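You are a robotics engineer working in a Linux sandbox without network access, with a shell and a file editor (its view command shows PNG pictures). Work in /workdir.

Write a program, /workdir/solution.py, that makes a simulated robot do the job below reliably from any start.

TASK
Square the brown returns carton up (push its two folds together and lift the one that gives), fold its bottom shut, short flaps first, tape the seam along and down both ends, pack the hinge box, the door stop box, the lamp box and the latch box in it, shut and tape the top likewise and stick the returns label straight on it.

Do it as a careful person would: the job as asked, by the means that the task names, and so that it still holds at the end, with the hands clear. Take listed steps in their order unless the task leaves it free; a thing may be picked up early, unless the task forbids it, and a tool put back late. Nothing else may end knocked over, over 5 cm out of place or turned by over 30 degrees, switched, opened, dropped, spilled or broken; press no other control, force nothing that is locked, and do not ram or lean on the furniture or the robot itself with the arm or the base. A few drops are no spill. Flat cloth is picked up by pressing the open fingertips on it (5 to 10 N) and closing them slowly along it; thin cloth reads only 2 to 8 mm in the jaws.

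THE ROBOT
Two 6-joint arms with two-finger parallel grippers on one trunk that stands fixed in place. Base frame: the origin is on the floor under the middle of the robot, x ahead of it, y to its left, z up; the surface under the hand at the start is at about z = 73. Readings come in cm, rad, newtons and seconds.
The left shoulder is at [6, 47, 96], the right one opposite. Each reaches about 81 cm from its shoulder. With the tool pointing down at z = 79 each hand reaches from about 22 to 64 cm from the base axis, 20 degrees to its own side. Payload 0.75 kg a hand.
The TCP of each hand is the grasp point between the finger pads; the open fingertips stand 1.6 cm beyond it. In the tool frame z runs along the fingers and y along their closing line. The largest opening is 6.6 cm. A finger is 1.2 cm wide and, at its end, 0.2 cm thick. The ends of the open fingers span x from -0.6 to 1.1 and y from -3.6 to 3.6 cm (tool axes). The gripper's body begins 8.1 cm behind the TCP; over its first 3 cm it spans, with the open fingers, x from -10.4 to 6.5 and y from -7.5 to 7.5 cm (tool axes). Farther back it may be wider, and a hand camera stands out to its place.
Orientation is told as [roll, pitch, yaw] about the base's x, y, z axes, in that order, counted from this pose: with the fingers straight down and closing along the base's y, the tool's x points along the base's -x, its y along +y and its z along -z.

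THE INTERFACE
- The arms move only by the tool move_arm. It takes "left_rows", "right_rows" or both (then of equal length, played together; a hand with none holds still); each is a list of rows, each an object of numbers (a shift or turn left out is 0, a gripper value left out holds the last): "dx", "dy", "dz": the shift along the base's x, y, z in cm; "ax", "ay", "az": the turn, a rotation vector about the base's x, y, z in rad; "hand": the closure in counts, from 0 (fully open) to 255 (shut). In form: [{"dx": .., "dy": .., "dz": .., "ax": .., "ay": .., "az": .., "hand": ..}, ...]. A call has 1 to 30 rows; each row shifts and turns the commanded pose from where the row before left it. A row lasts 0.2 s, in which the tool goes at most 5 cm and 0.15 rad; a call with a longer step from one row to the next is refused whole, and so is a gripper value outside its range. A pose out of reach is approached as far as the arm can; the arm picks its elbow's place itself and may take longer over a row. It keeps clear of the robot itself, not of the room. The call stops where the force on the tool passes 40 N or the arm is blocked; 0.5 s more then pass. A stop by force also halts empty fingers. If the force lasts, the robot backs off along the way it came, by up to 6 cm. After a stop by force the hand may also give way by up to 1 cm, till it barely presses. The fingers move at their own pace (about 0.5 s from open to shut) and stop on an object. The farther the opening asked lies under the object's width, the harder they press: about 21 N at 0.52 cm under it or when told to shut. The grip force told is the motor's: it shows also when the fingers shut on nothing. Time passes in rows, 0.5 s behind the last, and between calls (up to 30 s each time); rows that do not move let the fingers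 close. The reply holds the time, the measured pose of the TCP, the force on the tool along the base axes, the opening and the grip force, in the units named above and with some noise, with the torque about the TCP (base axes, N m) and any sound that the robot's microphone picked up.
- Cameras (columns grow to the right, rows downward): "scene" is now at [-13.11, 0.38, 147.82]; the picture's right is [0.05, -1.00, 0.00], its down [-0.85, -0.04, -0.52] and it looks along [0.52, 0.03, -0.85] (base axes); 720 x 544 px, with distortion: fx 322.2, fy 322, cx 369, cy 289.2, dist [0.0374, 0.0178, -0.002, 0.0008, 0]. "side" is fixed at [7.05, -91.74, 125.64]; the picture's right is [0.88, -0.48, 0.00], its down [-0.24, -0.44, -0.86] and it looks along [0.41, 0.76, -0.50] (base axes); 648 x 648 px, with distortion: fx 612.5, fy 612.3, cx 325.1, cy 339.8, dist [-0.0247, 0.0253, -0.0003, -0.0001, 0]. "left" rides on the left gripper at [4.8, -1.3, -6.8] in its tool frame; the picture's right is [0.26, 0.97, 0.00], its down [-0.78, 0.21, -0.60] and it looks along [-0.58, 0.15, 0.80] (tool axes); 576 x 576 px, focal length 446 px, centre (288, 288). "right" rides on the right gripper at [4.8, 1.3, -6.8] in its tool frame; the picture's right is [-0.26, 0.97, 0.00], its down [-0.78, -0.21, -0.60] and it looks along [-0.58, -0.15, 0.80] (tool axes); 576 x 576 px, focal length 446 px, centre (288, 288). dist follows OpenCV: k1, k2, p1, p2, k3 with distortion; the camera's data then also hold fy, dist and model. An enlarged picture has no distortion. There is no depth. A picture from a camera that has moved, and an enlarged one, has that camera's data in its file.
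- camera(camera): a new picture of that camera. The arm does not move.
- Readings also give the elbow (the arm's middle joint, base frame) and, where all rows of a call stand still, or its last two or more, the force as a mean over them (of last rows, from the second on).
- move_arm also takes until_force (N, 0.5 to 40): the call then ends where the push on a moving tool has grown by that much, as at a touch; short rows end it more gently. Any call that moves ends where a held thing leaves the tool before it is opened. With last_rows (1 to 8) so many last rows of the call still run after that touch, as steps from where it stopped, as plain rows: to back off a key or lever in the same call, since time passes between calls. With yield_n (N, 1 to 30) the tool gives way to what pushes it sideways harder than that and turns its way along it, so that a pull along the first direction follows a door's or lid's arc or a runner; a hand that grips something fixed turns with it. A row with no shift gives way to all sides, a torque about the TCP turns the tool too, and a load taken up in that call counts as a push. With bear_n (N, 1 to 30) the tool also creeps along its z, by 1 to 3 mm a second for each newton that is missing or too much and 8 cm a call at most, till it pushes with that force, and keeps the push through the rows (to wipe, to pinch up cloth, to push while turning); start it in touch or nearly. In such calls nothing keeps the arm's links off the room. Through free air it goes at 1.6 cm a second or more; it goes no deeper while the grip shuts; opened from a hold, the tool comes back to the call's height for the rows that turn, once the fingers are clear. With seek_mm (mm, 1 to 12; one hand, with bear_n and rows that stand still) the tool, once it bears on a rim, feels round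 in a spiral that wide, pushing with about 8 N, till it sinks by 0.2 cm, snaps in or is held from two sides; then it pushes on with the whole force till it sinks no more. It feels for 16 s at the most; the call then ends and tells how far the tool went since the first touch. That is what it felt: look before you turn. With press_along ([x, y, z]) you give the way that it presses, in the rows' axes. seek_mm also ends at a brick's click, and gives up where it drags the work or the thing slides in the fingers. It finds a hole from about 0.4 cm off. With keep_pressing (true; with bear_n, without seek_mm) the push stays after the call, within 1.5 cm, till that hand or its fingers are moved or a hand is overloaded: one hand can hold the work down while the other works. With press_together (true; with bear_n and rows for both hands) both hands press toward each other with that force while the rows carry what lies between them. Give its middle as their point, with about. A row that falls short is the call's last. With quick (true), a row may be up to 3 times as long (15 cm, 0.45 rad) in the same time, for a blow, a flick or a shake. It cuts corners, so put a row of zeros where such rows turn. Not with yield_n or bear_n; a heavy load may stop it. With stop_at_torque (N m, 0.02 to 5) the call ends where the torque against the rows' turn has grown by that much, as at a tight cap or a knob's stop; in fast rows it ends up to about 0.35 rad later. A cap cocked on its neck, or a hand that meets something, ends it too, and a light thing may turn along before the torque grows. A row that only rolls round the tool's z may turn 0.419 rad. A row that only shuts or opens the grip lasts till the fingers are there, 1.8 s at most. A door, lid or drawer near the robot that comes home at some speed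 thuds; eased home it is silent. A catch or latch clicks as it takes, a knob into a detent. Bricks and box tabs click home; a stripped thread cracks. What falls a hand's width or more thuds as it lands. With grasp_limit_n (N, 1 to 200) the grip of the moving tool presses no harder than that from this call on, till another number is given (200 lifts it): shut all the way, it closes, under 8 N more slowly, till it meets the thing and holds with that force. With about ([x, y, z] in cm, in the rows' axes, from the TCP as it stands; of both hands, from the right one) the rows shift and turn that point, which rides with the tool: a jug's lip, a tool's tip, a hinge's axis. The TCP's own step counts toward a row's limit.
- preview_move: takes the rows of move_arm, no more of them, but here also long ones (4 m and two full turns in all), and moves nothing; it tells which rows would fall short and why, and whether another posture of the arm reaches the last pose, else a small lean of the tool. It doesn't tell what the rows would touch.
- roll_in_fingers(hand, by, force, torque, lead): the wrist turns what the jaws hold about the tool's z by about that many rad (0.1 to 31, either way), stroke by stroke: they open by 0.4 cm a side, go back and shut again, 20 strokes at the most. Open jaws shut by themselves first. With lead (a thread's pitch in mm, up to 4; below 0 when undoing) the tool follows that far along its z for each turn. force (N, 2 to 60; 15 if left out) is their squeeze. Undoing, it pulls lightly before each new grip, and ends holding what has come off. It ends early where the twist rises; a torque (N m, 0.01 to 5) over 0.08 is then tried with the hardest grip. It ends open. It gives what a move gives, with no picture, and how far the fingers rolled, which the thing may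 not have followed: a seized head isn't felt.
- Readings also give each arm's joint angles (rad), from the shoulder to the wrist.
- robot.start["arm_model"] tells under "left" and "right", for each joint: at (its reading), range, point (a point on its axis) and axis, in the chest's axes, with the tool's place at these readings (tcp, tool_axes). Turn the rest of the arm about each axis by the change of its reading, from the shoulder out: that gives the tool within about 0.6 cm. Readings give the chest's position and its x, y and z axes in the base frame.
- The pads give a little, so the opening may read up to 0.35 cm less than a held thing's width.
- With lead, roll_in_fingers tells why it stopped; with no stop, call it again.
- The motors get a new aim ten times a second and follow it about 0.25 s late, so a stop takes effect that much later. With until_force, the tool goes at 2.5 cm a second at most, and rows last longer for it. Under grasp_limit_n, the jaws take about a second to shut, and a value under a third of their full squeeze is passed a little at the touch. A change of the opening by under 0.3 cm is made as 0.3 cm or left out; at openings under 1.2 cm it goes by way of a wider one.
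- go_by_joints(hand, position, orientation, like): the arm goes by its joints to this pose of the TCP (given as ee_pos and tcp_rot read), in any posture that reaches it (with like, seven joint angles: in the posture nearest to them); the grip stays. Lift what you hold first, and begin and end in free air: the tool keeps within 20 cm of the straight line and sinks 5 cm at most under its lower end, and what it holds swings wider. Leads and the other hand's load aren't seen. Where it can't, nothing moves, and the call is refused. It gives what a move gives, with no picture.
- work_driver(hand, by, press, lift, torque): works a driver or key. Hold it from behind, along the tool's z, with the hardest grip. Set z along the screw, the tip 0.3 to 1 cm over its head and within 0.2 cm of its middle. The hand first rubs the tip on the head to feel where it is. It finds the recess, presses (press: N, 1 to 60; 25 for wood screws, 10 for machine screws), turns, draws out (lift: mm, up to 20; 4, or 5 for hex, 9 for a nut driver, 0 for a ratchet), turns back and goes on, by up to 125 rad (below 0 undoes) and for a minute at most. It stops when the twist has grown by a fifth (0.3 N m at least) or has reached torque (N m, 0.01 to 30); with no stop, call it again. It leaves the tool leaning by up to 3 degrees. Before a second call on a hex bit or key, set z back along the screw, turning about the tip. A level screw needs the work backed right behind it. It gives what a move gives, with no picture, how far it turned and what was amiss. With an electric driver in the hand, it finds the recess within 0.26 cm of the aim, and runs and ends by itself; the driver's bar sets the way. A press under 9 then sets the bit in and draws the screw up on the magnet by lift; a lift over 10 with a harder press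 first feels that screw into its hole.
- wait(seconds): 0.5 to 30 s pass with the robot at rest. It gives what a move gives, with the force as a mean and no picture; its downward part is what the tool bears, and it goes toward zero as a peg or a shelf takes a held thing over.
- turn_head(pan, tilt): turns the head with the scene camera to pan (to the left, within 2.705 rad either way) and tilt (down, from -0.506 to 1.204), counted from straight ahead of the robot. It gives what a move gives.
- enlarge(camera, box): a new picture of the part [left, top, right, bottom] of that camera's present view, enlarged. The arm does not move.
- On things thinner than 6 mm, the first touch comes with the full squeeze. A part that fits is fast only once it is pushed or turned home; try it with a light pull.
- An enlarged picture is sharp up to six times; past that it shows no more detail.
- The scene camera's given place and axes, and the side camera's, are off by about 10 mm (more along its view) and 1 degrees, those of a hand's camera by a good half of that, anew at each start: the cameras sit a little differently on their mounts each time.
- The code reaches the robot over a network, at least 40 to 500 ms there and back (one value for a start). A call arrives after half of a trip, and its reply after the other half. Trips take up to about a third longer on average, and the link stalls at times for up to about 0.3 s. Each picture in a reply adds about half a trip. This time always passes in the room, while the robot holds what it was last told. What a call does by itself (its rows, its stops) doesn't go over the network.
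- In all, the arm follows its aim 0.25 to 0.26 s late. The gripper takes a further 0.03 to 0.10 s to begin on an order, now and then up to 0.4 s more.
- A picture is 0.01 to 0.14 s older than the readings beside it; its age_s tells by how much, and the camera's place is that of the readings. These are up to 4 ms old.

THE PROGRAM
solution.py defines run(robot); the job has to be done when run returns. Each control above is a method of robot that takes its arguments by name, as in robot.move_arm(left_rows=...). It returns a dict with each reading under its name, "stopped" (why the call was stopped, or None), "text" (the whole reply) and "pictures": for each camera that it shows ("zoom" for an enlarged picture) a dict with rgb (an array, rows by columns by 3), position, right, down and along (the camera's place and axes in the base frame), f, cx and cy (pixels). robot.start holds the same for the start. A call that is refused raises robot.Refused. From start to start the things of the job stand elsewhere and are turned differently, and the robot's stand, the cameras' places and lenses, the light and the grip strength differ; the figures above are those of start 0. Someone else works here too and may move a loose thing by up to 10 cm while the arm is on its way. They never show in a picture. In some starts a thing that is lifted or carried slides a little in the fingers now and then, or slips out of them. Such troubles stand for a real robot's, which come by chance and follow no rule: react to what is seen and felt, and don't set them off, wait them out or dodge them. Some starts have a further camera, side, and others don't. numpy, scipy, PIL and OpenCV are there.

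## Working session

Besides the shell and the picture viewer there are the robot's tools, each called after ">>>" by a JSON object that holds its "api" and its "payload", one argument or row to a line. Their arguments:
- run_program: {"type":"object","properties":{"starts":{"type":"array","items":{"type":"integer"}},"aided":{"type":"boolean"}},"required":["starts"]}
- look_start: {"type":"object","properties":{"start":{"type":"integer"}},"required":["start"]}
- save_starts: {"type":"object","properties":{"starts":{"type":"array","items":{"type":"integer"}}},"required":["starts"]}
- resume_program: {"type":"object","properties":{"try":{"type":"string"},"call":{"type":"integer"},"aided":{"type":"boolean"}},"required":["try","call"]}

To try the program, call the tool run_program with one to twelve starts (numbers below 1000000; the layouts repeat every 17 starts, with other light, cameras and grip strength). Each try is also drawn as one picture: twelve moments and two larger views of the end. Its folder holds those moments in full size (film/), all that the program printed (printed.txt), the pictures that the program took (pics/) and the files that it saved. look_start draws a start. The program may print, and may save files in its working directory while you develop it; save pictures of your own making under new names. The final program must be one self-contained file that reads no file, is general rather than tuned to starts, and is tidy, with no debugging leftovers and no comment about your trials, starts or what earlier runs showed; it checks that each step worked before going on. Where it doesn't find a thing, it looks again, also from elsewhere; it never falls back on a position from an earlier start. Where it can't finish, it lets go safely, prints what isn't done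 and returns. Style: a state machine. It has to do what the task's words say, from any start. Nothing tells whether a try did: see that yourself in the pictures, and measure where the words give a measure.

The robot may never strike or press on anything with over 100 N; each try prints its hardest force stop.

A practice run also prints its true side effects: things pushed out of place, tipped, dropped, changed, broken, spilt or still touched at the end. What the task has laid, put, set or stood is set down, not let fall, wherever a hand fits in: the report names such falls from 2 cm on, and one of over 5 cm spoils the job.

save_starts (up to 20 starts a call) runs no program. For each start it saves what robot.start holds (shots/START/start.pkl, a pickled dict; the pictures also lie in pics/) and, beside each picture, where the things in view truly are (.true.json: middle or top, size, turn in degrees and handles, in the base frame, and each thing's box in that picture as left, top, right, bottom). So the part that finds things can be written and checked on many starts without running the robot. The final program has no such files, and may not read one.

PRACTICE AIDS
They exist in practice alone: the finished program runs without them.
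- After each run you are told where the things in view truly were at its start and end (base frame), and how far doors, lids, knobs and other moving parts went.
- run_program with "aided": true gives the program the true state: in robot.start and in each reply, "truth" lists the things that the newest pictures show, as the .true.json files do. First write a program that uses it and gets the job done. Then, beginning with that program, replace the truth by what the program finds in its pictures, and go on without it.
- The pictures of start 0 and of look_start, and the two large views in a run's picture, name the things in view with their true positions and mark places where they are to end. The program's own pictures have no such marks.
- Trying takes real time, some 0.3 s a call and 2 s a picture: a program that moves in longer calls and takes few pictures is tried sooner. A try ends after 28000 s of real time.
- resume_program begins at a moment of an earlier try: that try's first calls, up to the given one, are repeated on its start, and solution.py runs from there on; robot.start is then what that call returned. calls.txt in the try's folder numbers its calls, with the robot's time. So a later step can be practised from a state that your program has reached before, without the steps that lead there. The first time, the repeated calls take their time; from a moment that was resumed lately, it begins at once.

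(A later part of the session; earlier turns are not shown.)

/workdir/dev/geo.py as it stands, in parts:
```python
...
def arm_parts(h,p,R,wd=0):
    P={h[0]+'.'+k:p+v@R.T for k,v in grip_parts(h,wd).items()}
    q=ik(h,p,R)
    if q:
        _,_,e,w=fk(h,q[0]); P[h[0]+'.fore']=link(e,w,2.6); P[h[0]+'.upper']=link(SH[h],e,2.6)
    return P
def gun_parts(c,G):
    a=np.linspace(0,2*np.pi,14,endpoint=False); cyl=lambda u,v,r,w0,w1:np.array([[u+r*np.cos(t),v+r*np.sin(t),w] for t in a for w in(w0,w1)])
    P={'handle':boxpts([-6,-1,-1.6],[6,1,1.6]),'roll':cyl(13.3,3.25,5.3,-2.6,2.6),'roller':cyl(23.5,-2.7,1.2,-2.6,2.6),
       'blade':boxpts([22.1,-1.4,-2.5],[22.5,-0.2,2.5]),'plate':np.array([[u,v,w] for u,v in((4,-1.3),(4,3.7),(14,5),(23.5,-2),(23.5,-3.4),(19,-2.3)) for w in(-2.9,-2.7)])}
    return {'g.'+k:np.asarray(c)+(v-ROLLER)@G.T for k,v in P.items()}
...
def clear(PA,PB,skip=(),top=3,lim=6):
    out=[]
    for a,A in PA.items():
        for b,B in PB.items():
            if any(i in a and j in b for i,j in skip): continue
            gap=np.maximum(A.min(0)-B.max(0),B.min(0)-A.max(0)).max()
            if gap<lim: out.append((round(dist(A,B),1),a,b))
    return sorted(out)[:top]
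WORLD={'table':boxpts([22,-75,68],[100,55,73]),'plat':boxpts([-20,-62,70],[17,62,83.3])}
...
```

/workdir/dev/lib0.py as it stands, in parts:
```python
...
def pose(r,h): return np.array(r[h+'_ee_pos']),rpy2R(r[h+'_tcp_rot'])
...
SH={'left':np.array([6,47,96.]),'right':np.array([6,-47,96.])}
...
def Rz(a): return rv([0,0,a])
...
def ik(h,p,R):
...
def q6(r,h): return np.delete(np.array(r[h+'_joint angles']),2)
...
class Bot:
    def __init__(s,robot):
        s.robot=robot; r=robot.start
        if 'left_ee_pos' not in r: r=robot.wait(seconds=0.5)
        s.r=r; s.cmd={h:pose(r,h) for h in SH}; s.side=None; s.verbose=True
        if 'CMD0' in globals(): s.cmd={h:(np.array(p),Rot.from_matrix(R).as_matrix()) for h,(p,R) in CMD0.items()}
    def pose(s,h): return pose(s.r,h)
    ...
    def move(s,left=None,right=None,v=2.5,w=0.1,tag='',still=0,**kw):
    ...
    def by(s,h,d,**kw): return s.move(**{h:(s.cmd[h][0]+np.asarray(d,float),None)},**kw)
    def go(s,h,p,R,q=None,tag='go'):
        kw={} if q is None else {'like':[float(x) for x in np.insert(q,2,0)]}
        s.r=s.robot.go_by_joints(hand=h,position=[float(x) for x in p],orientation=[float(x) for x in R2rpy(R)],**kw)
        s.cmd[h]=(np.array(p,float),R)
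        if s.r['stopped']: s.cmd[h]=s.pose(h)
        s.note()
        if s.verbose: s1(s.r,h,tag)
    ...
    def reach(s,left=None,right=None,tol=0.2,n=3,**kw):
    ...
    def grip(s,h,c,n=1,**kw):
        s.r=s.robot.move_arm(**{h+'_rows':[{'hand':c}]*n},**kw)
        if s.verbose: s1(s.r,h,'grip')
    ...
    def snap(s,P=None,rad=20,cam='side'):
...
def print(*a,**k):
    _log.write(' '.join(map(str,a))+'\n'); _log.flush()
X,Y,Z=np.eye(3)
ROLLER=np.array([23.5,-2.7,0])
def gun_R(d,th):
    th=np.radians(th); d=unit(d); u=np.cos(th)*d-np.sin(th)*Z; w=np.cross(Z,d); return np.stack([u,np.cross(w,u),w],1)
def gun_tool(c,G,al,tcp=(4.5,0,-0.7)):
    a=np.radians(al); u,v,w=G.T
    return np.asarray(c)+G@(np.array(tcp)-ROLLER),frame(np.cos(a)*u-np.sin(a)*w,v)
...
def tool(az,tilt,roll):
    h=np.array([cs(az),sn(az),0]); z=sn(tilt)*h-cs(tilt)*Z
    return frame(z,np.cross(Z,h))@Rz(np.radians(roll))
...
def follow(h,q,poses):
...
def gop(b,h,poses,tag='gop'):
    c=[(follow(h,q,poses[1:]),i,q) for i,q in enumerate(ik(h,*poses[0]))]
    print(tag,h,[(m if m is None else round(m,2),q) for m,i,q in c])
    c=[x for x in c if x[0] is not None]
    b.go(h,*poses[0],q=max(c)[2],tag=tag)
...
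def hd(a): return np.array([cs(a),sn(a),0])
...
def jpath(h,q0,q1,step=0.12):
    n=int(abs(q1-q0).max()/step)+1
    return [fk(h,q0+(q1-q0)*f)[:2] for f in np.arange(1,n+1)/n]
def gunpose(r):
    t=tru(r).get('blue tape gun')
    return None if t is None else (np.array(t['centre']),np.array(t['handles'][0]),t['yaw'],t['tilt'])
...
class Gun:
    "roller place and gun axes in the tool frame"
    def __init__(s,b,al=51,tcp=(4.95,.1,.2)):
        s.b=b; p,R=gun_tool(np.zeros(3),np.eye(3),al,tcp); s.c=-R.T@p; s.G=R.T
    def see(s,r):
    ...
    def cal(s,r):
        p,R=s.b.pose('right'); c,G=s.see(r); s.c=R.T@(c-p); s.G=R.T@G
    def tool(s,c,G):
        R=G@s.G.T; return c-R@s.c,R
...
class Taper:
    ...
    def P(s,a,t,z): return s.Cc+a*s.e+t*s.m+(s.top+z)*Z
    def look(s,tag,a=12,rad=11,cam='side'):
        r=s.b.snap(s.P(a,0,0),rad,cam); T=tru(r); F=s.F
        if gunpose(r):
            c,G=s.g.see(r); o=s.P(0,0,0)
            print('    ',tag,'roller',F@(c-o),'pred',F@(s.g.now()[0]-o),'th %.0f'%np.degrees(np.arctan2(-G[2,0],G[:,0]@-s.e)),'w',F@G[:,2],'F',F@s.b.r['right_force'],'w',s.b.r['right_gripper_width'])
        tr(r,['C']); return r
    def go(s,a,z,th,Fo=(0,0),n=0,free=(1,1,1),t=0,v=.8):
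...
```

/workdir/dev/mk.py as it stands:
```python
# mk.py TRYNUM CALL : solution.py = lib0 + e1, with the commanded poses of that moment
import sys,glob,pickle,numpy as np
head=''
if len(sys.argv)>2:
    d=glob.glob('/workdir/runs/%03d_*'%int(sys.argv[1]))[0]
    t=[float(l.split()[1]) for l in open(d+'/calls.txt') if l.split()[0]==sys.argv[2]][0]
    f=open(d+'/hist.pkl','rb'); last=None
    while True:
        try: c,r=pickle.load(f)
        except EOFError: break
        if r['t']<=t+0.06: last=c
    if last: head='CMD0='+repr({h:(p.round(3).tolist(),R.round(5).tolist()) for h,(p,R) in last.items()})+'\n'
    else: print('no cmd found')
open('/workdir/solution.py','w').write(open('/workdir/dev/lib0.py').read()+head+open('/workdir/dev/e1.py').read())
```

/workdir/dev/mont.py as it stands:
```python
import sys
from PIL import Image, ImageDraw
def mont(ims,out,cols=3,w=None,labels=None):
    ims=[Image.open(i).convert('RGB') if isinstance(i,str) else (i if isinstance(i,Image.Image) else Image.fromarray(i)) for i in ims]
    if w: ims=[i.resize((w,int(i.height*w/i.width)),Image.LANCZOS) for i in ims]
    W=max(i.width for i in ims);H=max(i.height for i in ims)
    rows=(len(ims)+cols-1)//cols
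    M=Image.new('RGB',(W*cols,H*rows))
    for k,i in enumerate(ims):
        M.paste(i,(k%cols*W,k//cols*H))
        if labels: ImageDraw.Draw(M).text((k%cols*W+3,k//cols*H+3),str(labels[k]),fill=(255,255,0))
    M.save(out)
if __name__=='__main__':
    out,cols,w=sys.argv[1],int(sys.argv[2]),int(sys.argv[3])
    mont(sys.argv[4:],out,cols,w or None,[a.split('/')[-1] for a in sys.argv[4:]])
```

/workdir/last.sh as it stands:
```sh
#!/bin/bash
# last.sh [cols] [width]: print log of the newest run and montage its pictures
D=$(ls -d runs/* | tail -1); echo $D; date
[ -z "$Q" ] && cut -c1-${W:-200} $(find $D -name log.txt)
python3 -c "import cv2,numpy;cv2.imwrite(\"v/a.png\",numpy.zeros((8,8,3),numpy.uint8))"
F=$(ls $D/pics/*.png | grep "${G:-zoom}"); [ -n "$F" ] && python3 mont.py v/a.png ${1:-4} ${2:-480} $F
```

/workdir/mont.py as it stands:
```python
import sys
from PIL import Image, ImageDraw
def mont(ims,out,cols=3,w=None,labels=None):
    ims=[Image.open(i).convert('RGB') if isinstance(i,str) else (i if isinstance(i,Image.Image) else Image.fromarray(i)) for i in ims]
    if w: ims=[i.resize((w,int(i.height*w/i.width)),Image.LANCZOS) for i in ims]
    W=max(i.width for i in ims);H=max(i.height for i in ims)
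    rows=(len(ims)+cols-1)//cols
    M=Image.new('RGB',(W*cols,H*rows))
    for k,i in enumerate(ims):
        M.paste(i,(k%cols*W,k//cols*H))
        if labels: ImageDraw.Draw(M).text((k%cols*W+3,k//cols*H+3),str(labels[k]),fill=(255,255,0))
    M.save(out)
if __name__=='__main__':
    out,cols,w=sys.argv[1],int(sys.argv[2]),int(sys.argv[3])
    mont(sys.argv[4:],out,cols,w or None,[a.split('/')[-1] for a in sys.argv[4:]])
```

View /workdir/v/a.png

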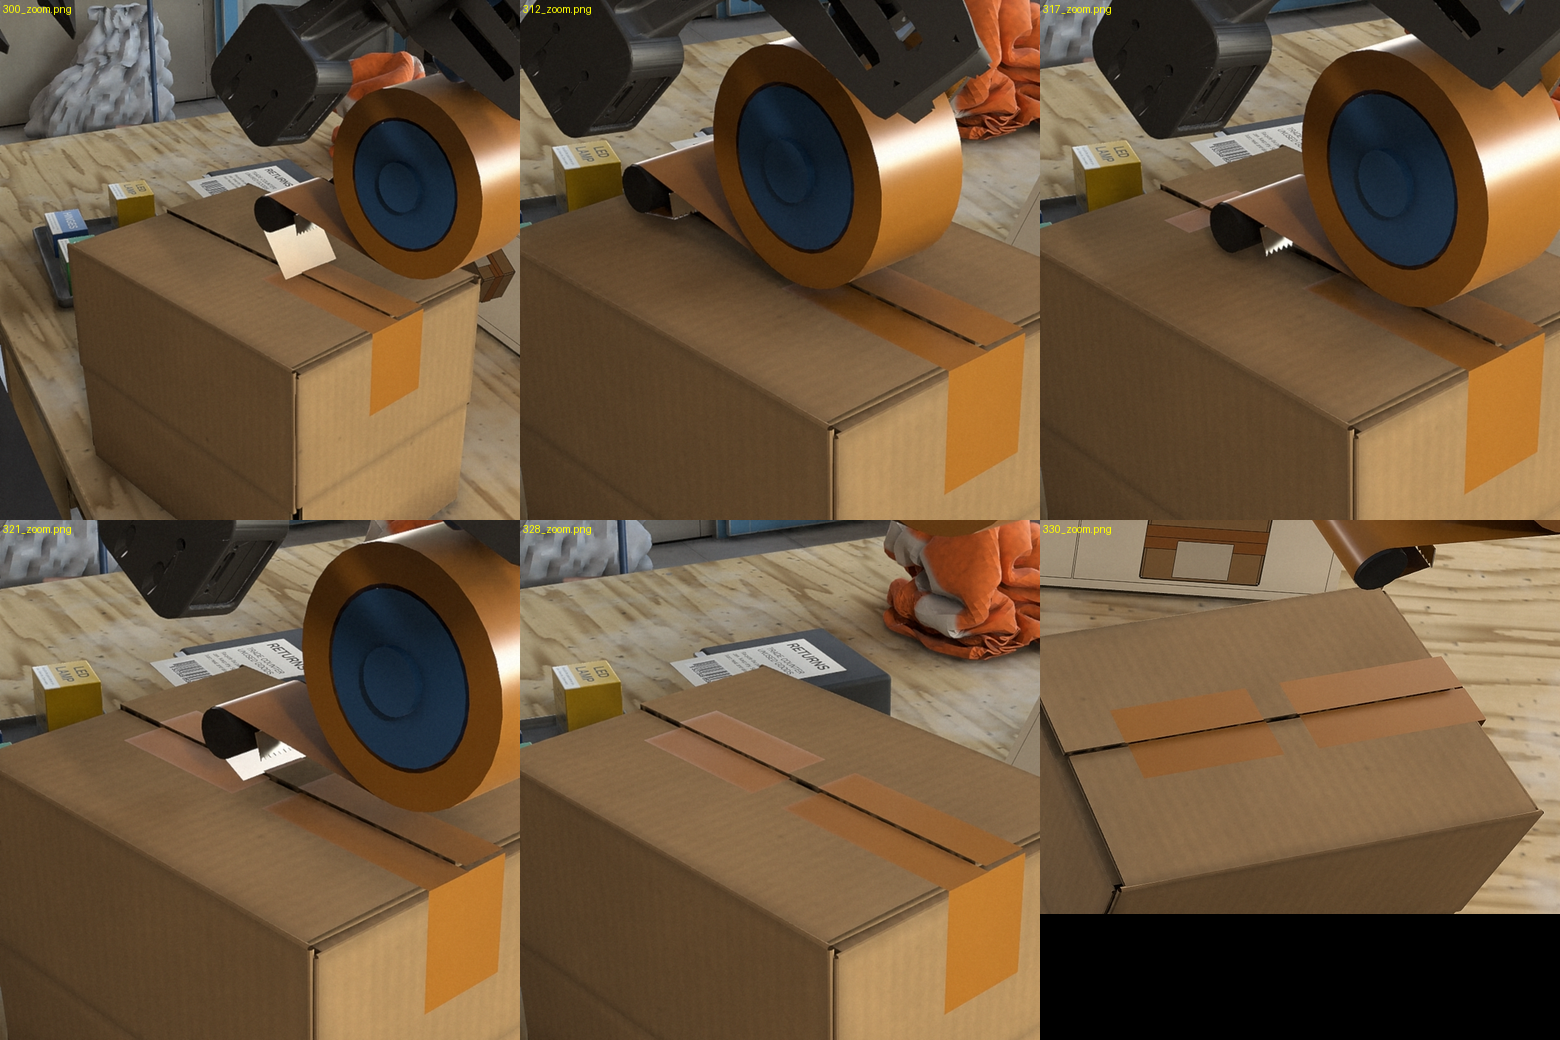

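```bash
cd /workdir
cat > dev/p2.py <<'E'
from geo import *
import sys
def gt(c,G,al,flip,tcp=(4.8,0,0)):
    p,R=gun_tool(c,G,al,tcp); return p,(R@Rz(np.pi) if flip else R)
def path(Cc,az,top,th1=70,th2=145):
    d=hd(az); c=lambda s,z:np.array([*Cc,top])+s*d+z*Z
    W=[(-16,-5,th1),(-14,-5,th1),(-14,0,th1),(-12,1.2,th1+5),(0,1.2,100),(12,1.2,th2-15),(13.3,0,th2),(13.3,-5,th2),(15,-5,th2),(15,6,th2-20)]
    return [(c(s,z),gun_R(d,th)) for s,z,th in W]
if __name__=='__main__':
  for al in (34,):
   for Cc in((38,-18),(42,-18),(38,-23),(42,-23),(40,-28)):
    for az in (90,100,110,120,130,140):
        out=[]
        for top in(91.8,83.6):
            W=path(Cc,az,top); P=[gt(c,G,al,True) for c,G in W]
            m=[follow('right',q,P[1:]) for q in ik('right',*P[0])]; m=[x for x in m if x is not None]
            cl=min((clear({**arm_parts('right',*p,2),**gun_parts(*w)},WORLD,top=1) or [(9,)])[0] for p,w in zip(P,W))
            out.append((float(round(max(m),2)) if m else None,[int(np.linalg.norm(p-20*R[:,2]-SH['right'])) for p,R in (P[0],P[4],P[6],P[9])],float(cl[0])))
        print(al,Cc,az,out)
E
python3 dev/p2.py
```

```text
34 (38, -18) 90 [(None, [31, 50, 74, 72], 9.0), (None, [25, 45, 73, 69], 1.1)]
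34 (38, -18) 100 [(None, [35, 48, 70, 69], 9.0), (None, [30, 43, 69, 66], 2.9)]
34 (38, -18) 110 [(None, [39, 47, 66, 65], 9.0), (None, [35, 42, 64, 61], 2.3)]
34 (38, -18) 120 [(None, [44, 46, 61, 61], 9.0), (0.03, [40, 41, 59, 57], 2.9)]
34 (38, -18) 130 [(0.44, [48, 45, 56, 57], 9.0), (0.38, [45, 40, 53, 52], 1.3)]
34 (38, -18) 140 [(0.6, [53, 45, 50, 52], 8.6), (0.59, [50, 39, 48, 48], 0.2)]
34 (42, -18) 90 [(None, [33, 52, 76, 74], 9.0), (None, [28, 47, 74, 71], 2.5)]
34 (42, -18) 100 [(None, [38, 50, 71, 70], 9.0), (None, [33, 45, 70, 67], 3.7)]
34 (42, -18) 110 [(None, [42, 49, 66, 66], 9.0), (None, [39, 44, 65, 62], 0.9)]
34 (42, -18) 120 [(None, [47, 48, 61, 61], 9.0), (None, [44, 43, 59, 58], 1.1)]
34 (42, -18) 130 [(0.48, [52, 47, 56, 57], 9.0), (0.39, [49, 42, 53, 53], 1.3)]
34 (42, -18) 140 [(0.62, [57, 47, 50, 52], 9.0), (0.6, [54, 42, 47, 48], 1.5)]
34 (38, -23) 90 [(None, [31, 47, 70, 68], 9.0), (None, [26, 42, 68, 65], 0.3)]
34 (38, -23) 100 [(None, [35, 45, 66, 65], 9.0), (None, [31, 40, 64, 61], 0.8)]
34 (38, -23) 110 [(None, [40, 44, 61, 61], 9.0), (None, [36, 39, 59, 57], 0.7)]
34 (38, -23) 120 [(0.36, [44, 43, 56, 57], 9.0), (0.35, [41, 38, 54, 53], 0.7)]
34 (38, -23) 130 [(0.51, [49, 43, 51, 53], 9.0), (0.55, [46, 37, 49, 48], 1.0)]
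34 (38, -23) 140 [(0.63, [53, 42, 45, 48], 8.9), (0.72, [50, 37, 43, 43], 0.7)]
34 (42, -23) 90 [(None, [34, 49, 71, 70], 9.0), (None, [29, 44, 69, 66], 0.5)]
34 (42, -23) 100 [(None, [38, 47, 67, 66], 9.0), (None, [34, 42, 65, 62], 0.6)]
34 (42, -23) 110 [(None, [43, 46, 62, 62], 9.0), (None, [39, 41, 60, 58], 0.8)]
34 (42, -23) 120 [(0.42, [48, 45, 56, 57], 9.0), (0.34, [44, 40, 54, 53], 1.0)]
34 (42, -23) 130 [(0.58, [52, 45, 51, 53], 9.0), (0.56, [49, 39, 49, 48], 1.3)]
34 (42, -23) 140 [(0.56, [57, 45, 45, 48], 9.0), (0.6, [54, 39, 42, 43], 1.4)]
34 (40, -28) 90 [(None, [34, 45, 66, 65], 9.0), (None, [29, 40, 64, 61], 0.3)]
34 (40, -28) 100 [(None, [38, 44, 62, 61], 9.0), (None, [34, 38, 60, 57], 0.2)]
34 (40, -28) 110 [(0.32, [43, 43, 57, 57], 9.0), (0.33, [39, 37, 55, 53], 0.4)]
34 (40, -28) 120 [(0.47, [47, 42, 52, 53], 9.0), (0.53, [44, 36, 49, 49], 0.6)]
34 (40, -28) 130 [(0.59, [51, 42, 46, 49], 9.0), (0.7, [48, 36, 44, 44], 1.1)]
34 (40, -28) 140 [(0.54, [56, 42, 41, 45], 9.0), (0.65, [53, 36, 38, 39], 1.2)]
```

```bash
cd /workdir; python3 - <<'E'
s=open('dev/lib0.py').read()
s=s.replace("s.b=b; p,R=gun_tool(np.zeros(3),np.eye(3),al,tcp); s.c","s.b=b; p,R=gun_tool(np.zeros(3),np.eye(3),al,tcp); R=R@Rz(np.pi); s.c").replace("def __init__(s,b,al=51,tcp=(4.95,.1,.2))","def __init__(s,b,al=35,tcp=(4.8,0,0))")
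s=s.replace("ROLLER=np.array([23.5,-2.7,0])","ROLLER=np.array([23.35,-3.3,0])")
open('dev/lib0.py','w').write(s)
E
cat > dev/e1.py <<'E'
def run(robot):
    b=Bot(robot); b.snap(); h='right'
    G=Rz(np.radians(11)); o=np.array([34.5,-60.5,75.9])
    p,R=gun_tool(o+G@ROLLER,G,55,(4.8,0,-0.4)); R=R@Rz(np.pi); z=R[:,2]
    q0=q6(b.r,h); print(q0,ik(h,p-12*z,R),ik(h,p,R))
    b.by(h,[0,-15,6])
    gop(b,h,[(p-14*z,R),(p,R),(p+25*Z,R)])
    b.reach(right=(p-4*z,R)); b.snap(cam='right'); b.move(right=(b.cmd[h][0]+4*z,None),v=1.5,still=2,tag='at'); b.snap(o+8*X,20)
    b.grip(h,255,3)
    def st():
        r=b.snap(b.pose(h)[0],20); g=gunpose(r); p,R=b.pose(h)
        if g: print('    gun',g,'in tool',R.T@(g[1]-p),R.T@(g[0]-p))
    b.by(h,[0,0,3],v=0.5,still=1,tag='lift'); st()
    b.by(h,[0,0,4],v=0.5,still=1,tag='lift'); st()
    b.by(h,[0,0,5],v=0.5,still=1,tag='lift'); st()
    b.by(h,[0,0,16],v=1.5,tag='lift'); st(); b.snap(cam='right'); print(q6(b.r,h))
E
python3 dev/mk.py 42 177; sed -n 1,3p runs/042_start14/calls.txt; tail -3 runs/041_start14/calls.txt; head -3 runs/042_start14/log.txt
```

```text
no cmd found
1 1.2 s move_arm
2 4.5 s go_by_joints
3 6.2 s go_by_joints
176 184.0 s move_arm
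177 188.5 s move_arm
178 188.6 s camera
 t=190.7 r p[34.1, -60.46, 85.56] r[-0.007, -0.557, 0.197] F[1.8, -1.3, 2.6] T[0.1, -0.03, 0.02] w6.57 g0.1 
 reach1 [ 0.03 -0.07 -0.08] t=192.6 r p[37.28, -60.04, 78.88] r[0.009, -0.555, 0.175] F[-3.7, 0.7, 3.7] T[0.06, -0.01, -0.01] w6.57 g0.2 
at t=194.2 r p[39.32, -59.74, 75.46] r[0.009, -0.555, 0.173] F[-3.9, 1.3, 3.7] T[0.09, -0.05, -0.02] w6.57 g0.0 
```

```bash
cd /workdir; python3 dev/mk.py 41 177; tail -4 runs/041_start14/log.txt | cut -c1-200
```

```text
   T Bb:89 Bt:1 Bw:89 C:[27.6, -27.6, 86.6] y-73.0 t90 z[81.6, 91.7]  Fb:90 Ft:5 Lb:90 Lt:-1 Lw:91 Rb:90
 t=184.0 r p[40.77, -43.68, 103.95] r[0.234, -0.344, 1.897] F[5.2, 0.1, 0.6] T[0.01, -0.08, -0.11] w6.57 g0.0 
 t=188.5 r p[35.92, -54.09, 100.9] r[-0.005, -0.023, 0.002] F[6.0, -0.9, 1.8] T[0.07, 0.07, 0.07] w6.57 g0.0 
   T 
```

>>> {"api": "resume_program", "payload": {
  "try": "041_start14",
  "call": 177,
  "aided": true
}}

```text
start 14: the program ran to its end; ended at 209 s after 19 calls; force stops 0; side effects: returns carton back bottom is still touched; returns carton front bottom is still touched; returns gun is still touched; picture: runs/050_start14/film.png
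truly, at the start (base frame, cm): brown returns carton middle [42.0, -11.8, 73.2], turned -90.0 degrees; hinge box middle [32.9, 24.1, 74.9], turned -95.0 degrees; brown returns carton inside top [37.5, -11.8, 81.8], turned -90.0 degrees; door stop box middle [31.9, 13.9, 75.4], turned -95.0 degrees; lamp box middle [40.7, 23.3, 76.3], turned -95.0 degrees; latch box middle [39.9, 13.1, 75.1], turned -95.0 degrees; returns label middle [51.9, 15.7, 80.5], turned -90.0 degrees; brown returns carton left bottom flap middle [33.0, -8.3, 73.9], turned to 0.0 degrees (shut 90.0, open 0.0); brown returns carton front bottom flap middle [32.6, -11.8, 73.2], turned to 0.0 degrees (shut 90.0, open 0.0); brown returns carton left wall middle [42.0, -8.3, 73.9], turned to 2.0 degrees (shut 90.0, open 0.0); brown returns carton back bottom flap middle [32.6, -28.8, 74.2], turned to 0.0 degrees (shut 90.0, open 0.0); brown returns carton back wall middle [42.0, -28.8, 74.2], turned to 178.0 degrees (shut 90.0, open 0.0); brown returns carton left top flap middle [51.0, -8.3, 73.9], turned to 0.0 degrees (shut 90.0, open 0.0); brown returns carton front top flap middle [51.4, -11.8, 73.2], turned to 0.0 degrees (shut 90.0, open 0.0); brown returns carton right bottom flap middle [33.0, -32.3, 73.5], turned to -0.0 degrees (shut 90.0, open 0.0); spares tray middle [36.4, 18.5, 73.6], turned -95.0 degrees
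truly, at the end (base frame, cm): brown returns carton middle [27.6, -27.6, 86.6], turned -73.0 degrees; hinge box middle [32.9, 24.1, 74.9], turned -95.0 degrees; brown returns carton inside top [35.9, -25.1, 91.1], turned -73.0 degrees; door stop box middle [31.9, 13.9, 75.4], turned -95.0 degrees; lamp box middle [40.7, 23.3, 76.3], turned -95.0 degrees; latch box middle [39.9, 13.1, 75.1], turned -95.0 degrees; returns label middle [51.9, 15.7, 80.5], turned -90.0 degrees; brown returns carton left bottom flap middle [33.6, -17.5, 91.3], turned to 90.0 degrees (shut 90.0, open 0.0); blue tape gun middle [44.0, -57.0, 101.0], turned 12.0 degrees; brown returns carton left wall middle [32.4, -13.3, 86.6], turned to 90.7 degrees (shut 90.0, open 0.0); brown returns carton back bottom flap middle [40.0, -23.6, 91.8], turned to 88.8 degrees (shut 90.0, open 0.0); brown returns carton front bottom flap middle [31.7, -26.4, 91.7], turned to 90.3 degrees (shut 90.0, open 0.0); brown returns carton back wall middle [44.1, -22.4, 86.6], turned to 89.3 degrees (shut 90.0, open 0.0); brown returns carton right bottom flap middle [38.1, -32.6, 91.3], turned to 90.0 degrees (shut 90.0, open 0.0); brown returns carton left top flap middle [32.3, -13.3, 77.6], turned to -1.0 degrees (shut 90.0, open 0.0); brown returns carton front top flap middle [28.0, -27.5, 77.3], turned to 5.3 degrees (shut 90.0, open 0.0)
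truly, parts that move: brown returns carton left bottom flap turns from 90 (shut) to 0 (open) degrees: 0 at the start, 0 to 90 on the way, 90 at the end; brown returns carton front bottom flap turns from 90 (shut) to 0 (open) degrees: 0 at the start, 0 to 90.3 on the way, 90.3 at the end; brown returns carton left wall turns from 90 (shut) to 0 (open) degrees: 2 at the start, 2 to 90.7 on the way, 90.7 at the end; brown returns carton back bottom flap turns from 90 (shut) to 0 (open) degrees: 0 at the start, 0 to 88.8 on the way, 88.8 at the end; brown returns carton back wall turns from 90 (shut) to 0 (open) degrees: 178 at the start, 89.3 to 178 on the way, 89.3 at the end; brown returns carton left top flap turns from 90 (shut) to 0 (open) degrees: 0 at the start, -1 to 0 on the way, -1 at the end; brown returns carton front top flap turns from 90 (shut) to 0 (open) degrees: 0 at the start, 0 to 5.3 on the way, 5.3 at the end; brown returns carton right bottom flap turns from 90 (shut) to 0 (open) degrees: -0 at the start, -0 to 90 on the way, 90 at the end
```

```bash
cd /workdir; G='zoom\|right' W=230 ./last.sh 4 480
```

```text
runs/050_start14
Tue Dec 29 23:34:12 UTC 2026
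[-0.23 -0.17  1.93  0.    1.36 -0.24] [array([-0.81, -0.04,  2.57,  1.14,  0.56,  1.15]), array([-0.81, -0.04,  2.57, -2.  , -0.56, -1.99])] [array([-0.59,  0.43,  2.42,  1.95,  0.45,  0.47]), array([-0.59,  0.43,  2.42, -1.19, -0
 t=190.6 r p[35.56, -68.8, 106.64] r[0.001, -0.028, -0.007] F[-4.4, 3.6, -3.8] T[-0.01, -0.05, -0.06] w6.57 g0.1 
gop right [(np.float64(0.53), array([-0.86, -0.12,  2.57,  1.03,  0.62,  1.25])), (np.float64(0.38), array([-0.86, -0.12,  2.57, -2.12, -0.62, -1.89]))]
gop t=192.7 r p[31.34, -60.9, 86.53] r[-0.009, 0.599, -2.939] F[3.1, -3.6, -1.9] T[-0.02, 0.03, 0.15] w6.57 g0.1 
 reach1 [ 0.14 -0.1  -0.08] t=194.8 r p[37.1, -60.12, 78.7] r[-0.012, 0.6, -2.958] F[-4.2, 2.8, 1.9] T[0.02, -0.02, 0.05] w6.57 g0.0 
at t=196.5 r p[39.36, -59.79, 75.31] r[-0.014, 0.599, -2.964] F[-3.3, 1.4, 3.8] T[0.02, -0.01, 0.02] w6.57 g0.0 
grip t=198.2 r p[39.53, -59.67, 75.31] r[-0.012, 0.597, -2.952] F[-3.2, 0.2, 4.0] T[-0.12, -0.05, 0.05] w2.2 g33.0 
lift t=200.2 r p[39.46, -59.79, 77.56] r[-0.021, 0.579, -2.96] F[4.3, -2.6, -9.5] T[-0.13, 0.16, 0.03] w2.18 g33.3 
    gun (array([ 44.1, -57.5,  77.7]), array([ 35.2, -60.7,  78.8]), 10.0, 7) in tool [-2.97  0.05 -3.42] [ 4.24 -1.36  2.64]
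lift t=202.7 r p[39.4, -59.71, 81.36] r[-0.021, 0.574, -2.963] F[2.4, -1.3, -8.1] T[-0.26, 0.25, 0.0] w2.18 g32.9 
    gun (array([ 44.1, -57.3,  80.8]), array([ 35.6, -60.5,  83.5]), 10.0, 18) in tool [-2.1   0.02 -3.91] [ 3.94 -1.47  3.25]
lift t=205.5 r p[39.04, -59.35, 85.92] r[-0.033, 0.567, -2.962] F[0.2, -0.5, -9.5] T[-0.21, 0.28, -0.02] w2.18 g32.6 
    gun (array([ 43.6, -56.8,  85.3]), array([ 35.2, -60.2,  88.1]), 11.0, 18) in tool [-2.14  0.02 -3.95] [ 3.84 -1.59  3.23]
lift t=208.4 r p[39.52, -59.72, 101.6] r[-0.035, 0.562, -2.962] F[0.9, -1.0, -8.4] T[-0.16, 0.18, 0.0] w2.18 g33.5 
    gun (array([ 44. , -57. , 100.9]), array([ 35.6, -60.5, 103.8]), 12.0, 19) in tool [-2.21 -0.07 -3.99] [ 3.77 -1.76  3.26]
[-0.58 -0.23  2.08  0.5   0.96  2.14]
```

View /workdir/v/a.png

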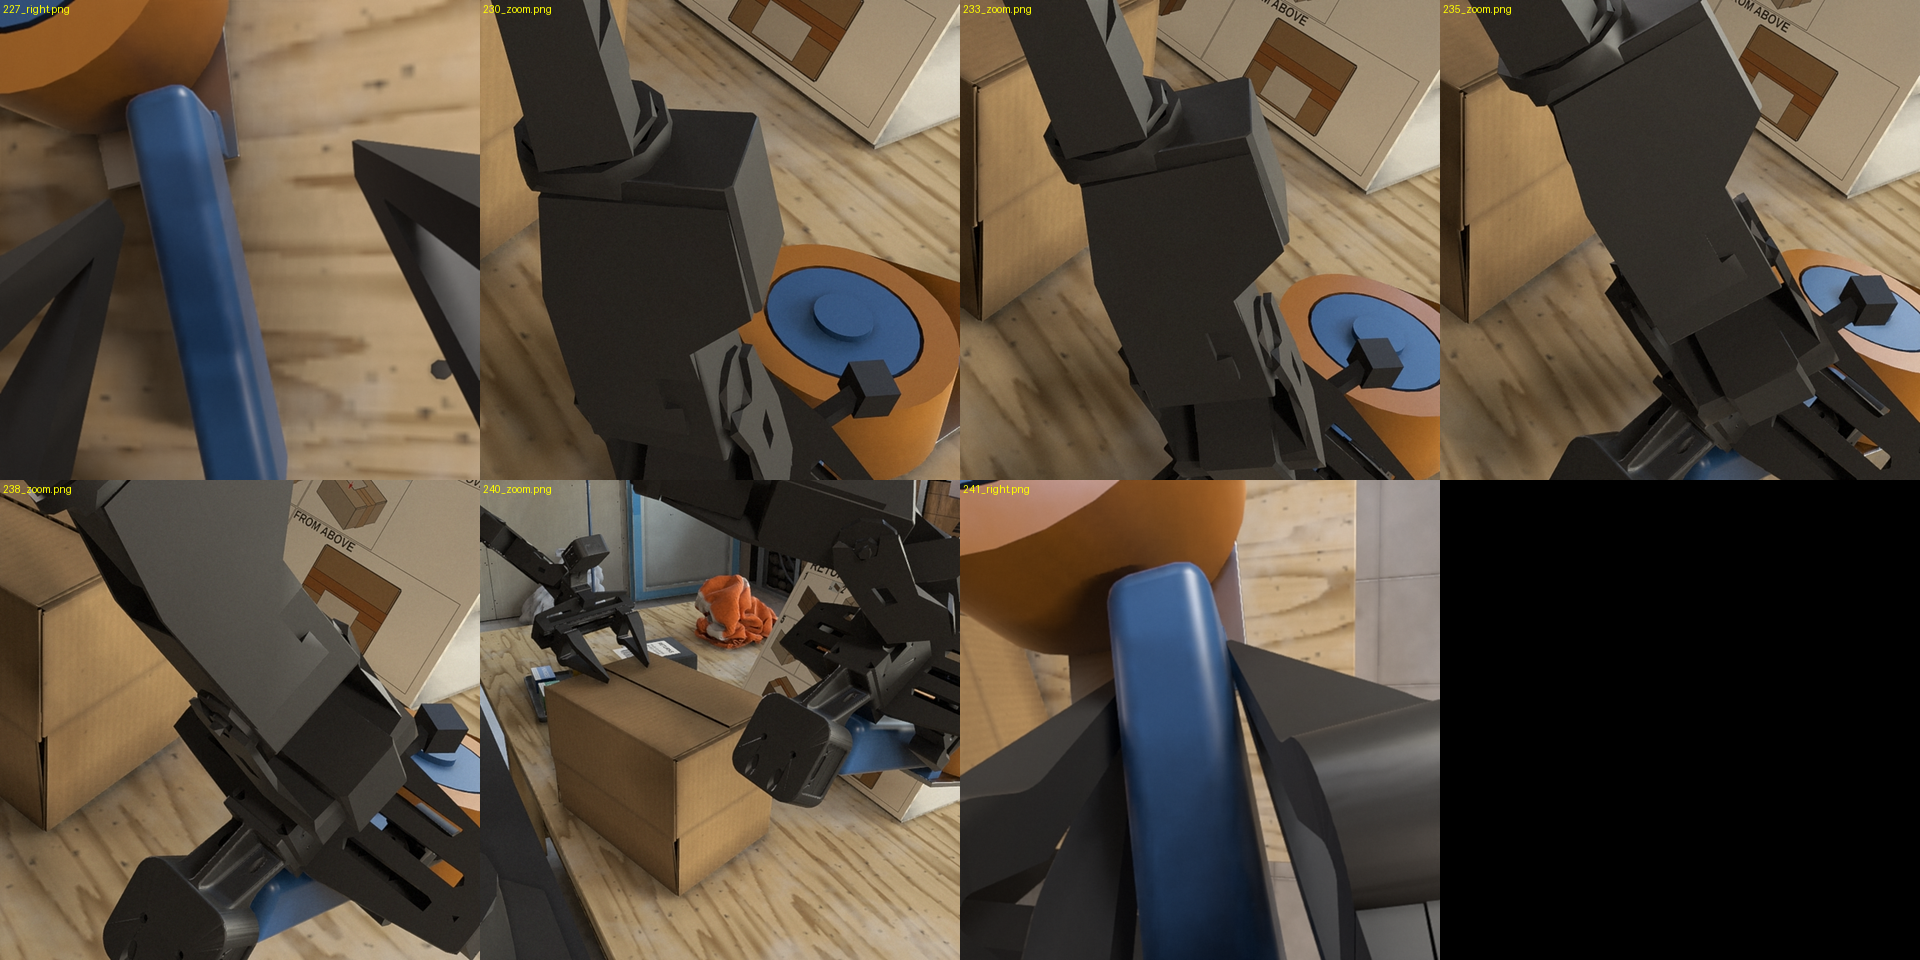

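```bash
cd /workdir; tail -4 runs/050_start14/calls.txt; sed -i 's/def __init__(s,b,al=35,tcp=(4.8,0,0))/def __init__(s,b,al=39.5,tcp=(4.5,0,.8))/' dev/lib0.py; cat > dev/p3.py <<'E'
from geo import *
Cc=np.array([35.9,-25.1,0]);e=hd(-73);m=np.cross(Z,e)
P=lambda s,t,z:Cc+s*e+t*m+(91.8+z)*Z
for s,z,th in((20,2,70),(13.3,-5,70),(13.3,-5,50),(13.3,0,70),(12,1.2,70),(0,1.2,90),(-12,1.2,110),(-13.3,-5,110),(-13.3,-5,125),(-13.3,-5,140),(-13.3,-5,150)):
    p,R=gun_tool(P(s,0,z),gun_R(-e,th),39.5,(4.5,0,.8)); R=R@Rz(np.pi)
    print(s,z,th,p,R[:,2],[q for q in ik('right',p,R)],int(np.linalg.norm(p-20*R[:,2]-SH['right'])))
E
python3 dev/p3.py
cat > dev/e1.py <<'E'
def run(robot):
    b=Bot(robot); t=Taper(b); h='right'
    q0=q6(b.r,h); q1=[q for q in ik(h,*t.g.tool(t.P(22,0,-3),gun_R(-t.e,70))) if q[4]>0][0]
    qm=q0.copy(); qm[5]=q1[5]
    b.move(right=jpath(h,q0,qm,.25)+jpath(h,qm,q1,.2),v=2,w=.13)
    t.off=[np.zeros(3),np.zeros(3)]
    t.go(16,-5,70,n=1); t.g.cal(t.look('near')); t.go(14.5,-5,70,n=2); t.g.cal(t.look('near'))
    t.go(13.3,-5,70,(2,0),n=1,free=(0,1,1)); t.look('touch')
    t.go(13.3,0,70,(2,0),n=1,free=(0,1,1)); t.look('up')
    t.go(13,1.2,70,(1,0)); t.go(12,1.3,72,(1,2),n=1,free=(0,1,0)); t.look('corner')
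    t.go(8,1.2,75,(1,5),n=1,free=(1,1,0)); t.go(4,1.2,75,(1,5),n=1,free=(1,1,0)); t.look('top',4,14)
    b.by('left',[0,0,8]); b.by('left',[0,35,3])
    for s,th in((-1,85),(-6,95),(-11,105)): t.go(s,1.2,th,(1,5),n=1,free=(1,1,0))
    t.look('top',-6,14,'scene')
    t.go(-14,1.5,110,n=1); t.go(-17,-1,115); t.go(-17,-4.5,115,n=2); t.g.cal(t.look('far',-12,12,'scene'))
    for th in(115,125,135,143):
        t.go(-14.5,-4.5,th,n=1); t.go(-13.3,-4.5,th,(-2,0),n=1,free=(0,1,1)); t.look('wall2',-12,12,'scene')
E
python3 dev/mk.py 50 194
```

```text
193 205.6 s enlarge
194 208.4 s move_arm
195 208.4 s enlarge
196 208.5 s camera
20 2 70 [ 43.77 -53.59 110.38] [ 0.53  0.44 -0.73] [array([-0.51, -0.16,  1.78,  0.74,  1.28, -0.82]), array([-0.51, -0.16,  1.78, -2.41, -1.28,  2.32])] 42
13.3 -5 70 [ 41.82 -47.18 103.38] [ 0.53  0.44 -0.73] [array([-0.34, -0.26,  2.13,  0.78,  0.99, -0.86]), array([-0.34, -0.26,  2.13, -2.36, -0.99,  2.28])] 34
13.3 -5 50 [ 43.31 -52.06  99.12] [ 0.46  0.66 -0.59] [array([-0.58,  0.05,  2.04,  1.01,  1.25, -1.06]), array([-0.58,  0.05,  2.04, -2.13, -1.25,  2.08])] 36
13.3 0 70 [ 41.82 -47.18 108.38] [ 0.53  0.44 -0.73] [array([-0.34, -0.3 ,  1.99,  0.72,  1.12, -0.72]), array([-0.34, -0.3 ,  1.99, -2.42, -1.12,  2.42])] 37
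12 1.2 70 [ 41.44 -45.94 109.58] [ 0.53  0.44 -0.73] [array([-0.3 , -0.33,  1.97,  0.69,  1.13, -0.66]), array([-0.3 , -0.33,  1.97, -2.45, -1.13,  2.48])] 38
0 1.2 90 [ 36.1  -28.49 111.85] [ 0.61  0.19 -0.77] [array([ 0.69, -0.42,  1.94, -0.3 ,  0.99,  0.48]), array([ 0.69, -0.42,  1.94,  2.85, -0.99, -2.67])] 38
-12 1.2 110 [ 30.65 -10.66 111.84] [ 0.69 -0.07 -0.73] [array([ 1.29,  0.11,  1.42, -0.75,  1.47,  0.89]), array([ 1.29,  0.11,  1.42,  2.39, -1.47, -2.25])] 49
-13.3 -5 110 [ 30.27  -9.42 105.64] [ 0.69 -0.07 -0.73] [array([ 1.31,  0.16,  1.56, -0.77,  1.35,  1.03]), array([ 1.31,  0.16,  1.56,  2.37, -1.35, -2.11])] 46
-13.3 -5 125 [ 28.88  -4.86 104.13] [ 0.74 -0.24 -0.63] [array([ 1.4 ,  0.43,  1.28, -0.87,  1.59,  0.93]), array([ 1.4 ,  0.43,  1.28,  2.27, -1.59, -2.21])] 51
-13.3 -5 140 [ 27.64  -0.83 101.44] [ 0.78 -0.38 -0.5 ] [array([ 1.46,  0.72,  0.96, -1.  ,  1.81,  0.76]), array([ 1.46,  0.72,  0.96,  2.14, -1.81, -2.38])] 56
-13.3 -5 150 [26.96  1.42 99.08] [ 0.8  -0.45 -0.39] [array([ 1.49,  0.94,  0.7 , -1.12,  1.93,  0.59])] 58
```

>>> {"api": "resume_program", "payload": {
  "try": "050_start14",
  "call": 194,
  "aided": true
}}

```text
start 14: the program ran to its end; ended at 276 s after 64 calls; force stops 0; side effects: returns gun is still touched; picture: runs/051_start14/film.png
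truly, at the start (base frame, cm): brown returns carton middle [42.0, -11.8, 73.2], turned -90.0 degrees; hinge box middle [32.9, 24.1, 74.9], turned -95.0 degrees; brown returns carton inside top [37.5, -11.8, 81.8], turned -90.0 degrees; door stop box middle [31.9, 13.9, 75.4], turned -95.0 degrees; lamp box middle [40.7, 23.3, 76.3], turned -95.0 degrees; latch box middle [39.9, 13.1, 75.1], turned -95.0 degrees; returns label middle [51.9, 15.7, 80.5], turned -90.0 degrees; brown returns carton left bottom flap middle [33.0, -8.3, 73.9], turned to 0.0 degrees (shut 90.0, open 0.0); brown returns carton front bottom flap middle [32.6, -11.8, 73.2], turned to 0.0 degrees (shut 90.0, open 0.0); brown returns carton left wall middle [42.0, -8.3, 73.9], turned to 2.0 degrees (shut 90.0, open 0.0); brown returns carton back bottom flap middle [32.6, -28.8, 74.2], turned to 0.0 degrees (shut 90.0, open 0.0); brown returns carton back wall middle [42.0, -28.8, 74.2], turned to 178.0 degrees (shut 90.0, open 0.0); brown returns carton left top flap middle [51.0, -8.3, 73.9], turned to 0.0 degrees (shut 90.0, open 0.0); brown returns carton front top flap middle [51.4, -11.8, 73.2], turned to 0.0 degrees (shut 90.0, open 0.0); brown returns carton right bottom flap middle [33.0, -32.3, 73.5], turned to -0.0 degrees (shut 90.0, open 0.0); spares tray middle [36.4, 18.5, 73.6], turned -95.0 degrees
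truly, at the end (base frame, cm): brown returns carton middle [28.3, -29.6, 86.6], turned -74.0 degrees; hinge box middle [32.9, 24.1, 74.9], turned -95.0 degrees; brown returns carton inside top [36.7, -27.2, 91.1], turned -74.0 degrees; door stop box middle [31.9, 13.9, 75.4], turned -95.0 degrees; lamp box middle [40.7, 23.3, 76.3], turned -95.0 degrees; returns label middle [51.9, 15.7, 80.5], turned -90.0 degrees; blue tape gun middle [29.9, -4.8, 99.6], turned -74.0 degrees; brown returns carton left wall middle [33.2, -15.4, 86.6], turned to 90.7 degrees (shut 90.0, open 0.0); brown returns carton left bottom flap middle [34.5, -19.5, 91.3], turned to 90.0 degrees (shut 90.0, open 0.0); spares tray middle [36.4, 18.5, 73.6], turned -95.0 degrees; brown returns carton left top flap middle [33.2, -15.3, 77.7], turned to -1.0 degrees (shut 90.0, open 0.0); brown returns carton back bottom flap middle [40.8, -25.8, 91.7], turned to 90.3 degrees (shut 90.0, open 0.0); brown returns carton front bottom flap middle [32.5, -28.4, 91.7], turned to 90.2 degrees (shut 90.0, open 0.0); label feeder middle [54.5, 15.7, 76.7], turned -90.0 degrees; brown returns carton back wall middle [44.9, -24.5, 86.6], turned to 89.3 degrees (shut 90.0, open 0.0); brown returns carton right bottom flap middle [38.8, -34.6, 91.3], turned to 90.0 degrees (shut 90.0, open 0.0)
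truly, parts that move: brown returns carton left bottom flap turns from 90 (shut) to 0 (open) degrees: 0 at the start, 0 to 90 on the way, 90 at the end; brown returns carton front bottom flap turns from 90 (shut) to 0 (open) degrees: 0 at the start, 0 to 90.3 on the way, 90.2 at the end; brown returns carton left wall turns from 90 (shut) to 0 (open) degrees: 2 at the start, 2 to 90.7 on the way, 90.7 at the end; brown returns carton back bottom flap turns from 90 (shut) to 0 (open) degrees: 0 at the start, 0 to 90.3 on the way, 90.3 at the end; brown returns carton back wall turns from 90 (shut) to 0 (open) degrees: 178 at the start, 89.3 to 178 on the way, 89.3 at the end; brown returns carton left top flap turns from 90 (shut) to 0 (open) degrees: 0 at the start, -1 to 0 on the way, -1 at the end; brown returns carton front top flap turns from 90 (shut) to 0 (open) degrees: 0 at the start, 0 to 5.3 on the way, 5.2 at the end; brown returns carton right bottom flap turns from 90 (shut) to 0 (open) degrees: -0 at the start, -0 to 90 on the way, 90 at the end
```

```bash
cd /workdir; W=230 ./last.sh 4 480 | grep -v "^ t="
```

```text
runs/051_start14
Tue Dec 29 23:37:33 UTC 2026
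     near roller [15.08 -0.35 -5.09] pred [15.66 -0.62 -5.71] th 67 w [ 0.03 -1.    0.  ] F [ 0.38  0.93 -7.8 ] w 2.18
   T Bb:89 Bt:1 Bw:89 C:[27.6, -27.6, 86.6] y-73.0 t90 z[81.6, 91.7]  Fb:90 Lb:90 Lt:-1 Lw:91 Rb:90
     near roller [14.51 -0.03 -5.17] pred [14.35 -0.08 -5.09] th 70 w [ 0. -1. -0.] F [ 3.33  6.52 -4.4 ] w 2.18
   T Bb:89 Bt:1 Bw:89 C:[27.6, -27.6, 86.6] y-73.0 t90 z[81.6, 91.7]  Fb:90 Lb:90 Lt:-1 Lw:91 Rb:90
     touch roller [13.56 -0.18 -4.94] pred [13.51 -0.15 -4.92] th 70 w [-0.03 -1.    0.02] F [ 4.89  2.7  -2.4 ] w 2.18
   T Bb:89 Bt:1 Bw:89 C:[27.6, -27.6, 86.6] y-73.0 t90 z[81.6, 91.7]  Fb:90 Lb:90 Lt:-1 Lw:91 Rb:90
    ! 13.3 0 70 ['heard: rip']
     up roller [13.4  -0.17 -0.24] pred [13.32 -0.18 -0.12] th 70 w [-0.02 -1.    0.01] F [ 3.    0.24 -9.5 ] w 2.18
   T Bb:89 Bt:1 Bw:89 C:[27.6, -27.6, 86.6] y-73.0 t90 z[81.6, 91.7]  Fb:90 Lb:90 Lt:-1 Lw:91 Rb:90
     corner roller [12.29 -0.01  1.31] pred [12.    0.1   1.63] th 74 w [-0.02 -1.    0.02] F [ 5.14  4.92 -0.4 ] w 2.18
   T Bb:89 Bt:1 Bw:89 C:[27.6, -27.6, 86.6] y-73.0 t90 z[81.6, 91.7]  Fb:90 Lb:90 Lt:-1 Lw:91 Rb:90
    ! 8 1.2 75 ['heard: snap, rip']
    ! 4 1.2 75 ['heard: rip']
     top roller [ 3.92 -0.29  1.49] pred [ 4.07 -0.01  1.69] th 75 w [-0.02 -1.    0.02] F [2.51 2.79 3.4 ] w 2.18
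   T Bb:90 Bt:1 Bw:89 C:[27.6, -27.6, 86.6] y-73.0 t90 z[81.6, 91.7]  Fb:90 Lb:90 Lt:-1 Lw:91 Rb:90
    ! -1 1.2 85 ['heard: rip, rip']
    ! -6 1.2 95 ['heard: rip']
    ! -11 1.2 105 ['heard: rip, rip']
     top roller [-10.65  -0.51   1.41] pred [-10.92   0.04   1.74] th 105 w [-0.02 -1.    0.02] F [ 5.51 -3.54  0.1 ] w 2.18
   T Bb:90 Bw:89 C:[27.8, -27.5, 86.6] y-73.0 t90 z[81.6, 91.7]  Fb:90 Lb:90 Lw:91 Rb:90
     far roller [-16.41  -0.53  -5.02] pred [-16.94   0.03  -4.65] th 115 w [-0.03 -1.    0.02] F [-3.68  2.68 -2.1 ] w 2.18
   T Bb:90 Bw:89 C:[27.8, -27.7, 86.6] y-73.0 t90 z[81.6, 91.7]  Fb:90 Lb:90 Lt:-1 Lw:91
     wall2 roller [-12.54   0.1   -4.46] pred [-12.55   0.03  -4.49] th 116 w [ 0.01 -1.    0.  ] F [-7.89  3.95 -3.5 ] w 2.18
   T Bb:90 Bw:89 C:[28.3, -29.3, 86.6] y-74.0 t90 z[81.6, 91.7]  Fb:90 Lb:90 Lt:-1 Lw:91 Rb:90
     wall2 roller [-12.58   0.17  -4.57] pred [-12.59   0.13  -4.49] th 126 w [ 0. -1. -0.] F [-10.9    5.07  -2.2 ] w 2.18
   T Bb:90 Bw:89 C:[28.3, -29.6, 86.6] y-74.0 t90 z[81.6, 91.7]  Fb:90 Lb:90 Lt:-1 Lw:91
     wall2 roller [-12.76   0.13  -4.52] pred [-12.73   0.05  -4.43] th 136 w [ 0. -1. -0.] F [-13.96   5.99  -3.8 ] w 2.18
   T Bb:90 Bw:89 C:[28.3, -29.6, 86.6] y-74.0 t90 z[81.6, 91.7]  Fb:90 Lb:90 Lt:-1 Lw:91
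     wall2 roller [-12.84  -0.07  -4.56] pred [-12.82  -0.06  -4.47] th 144 w [ 0.01 -1.    0.02] F [-15.95   7.01  -2.8 ] w 2.18
   T Bb:90 Bw:89 C:[28.3, -29.6, 86.6] y-74.0 t90 z[81.6, 91.7]  Fb:90 Lb:90 Lt:-1 Lw:91
```

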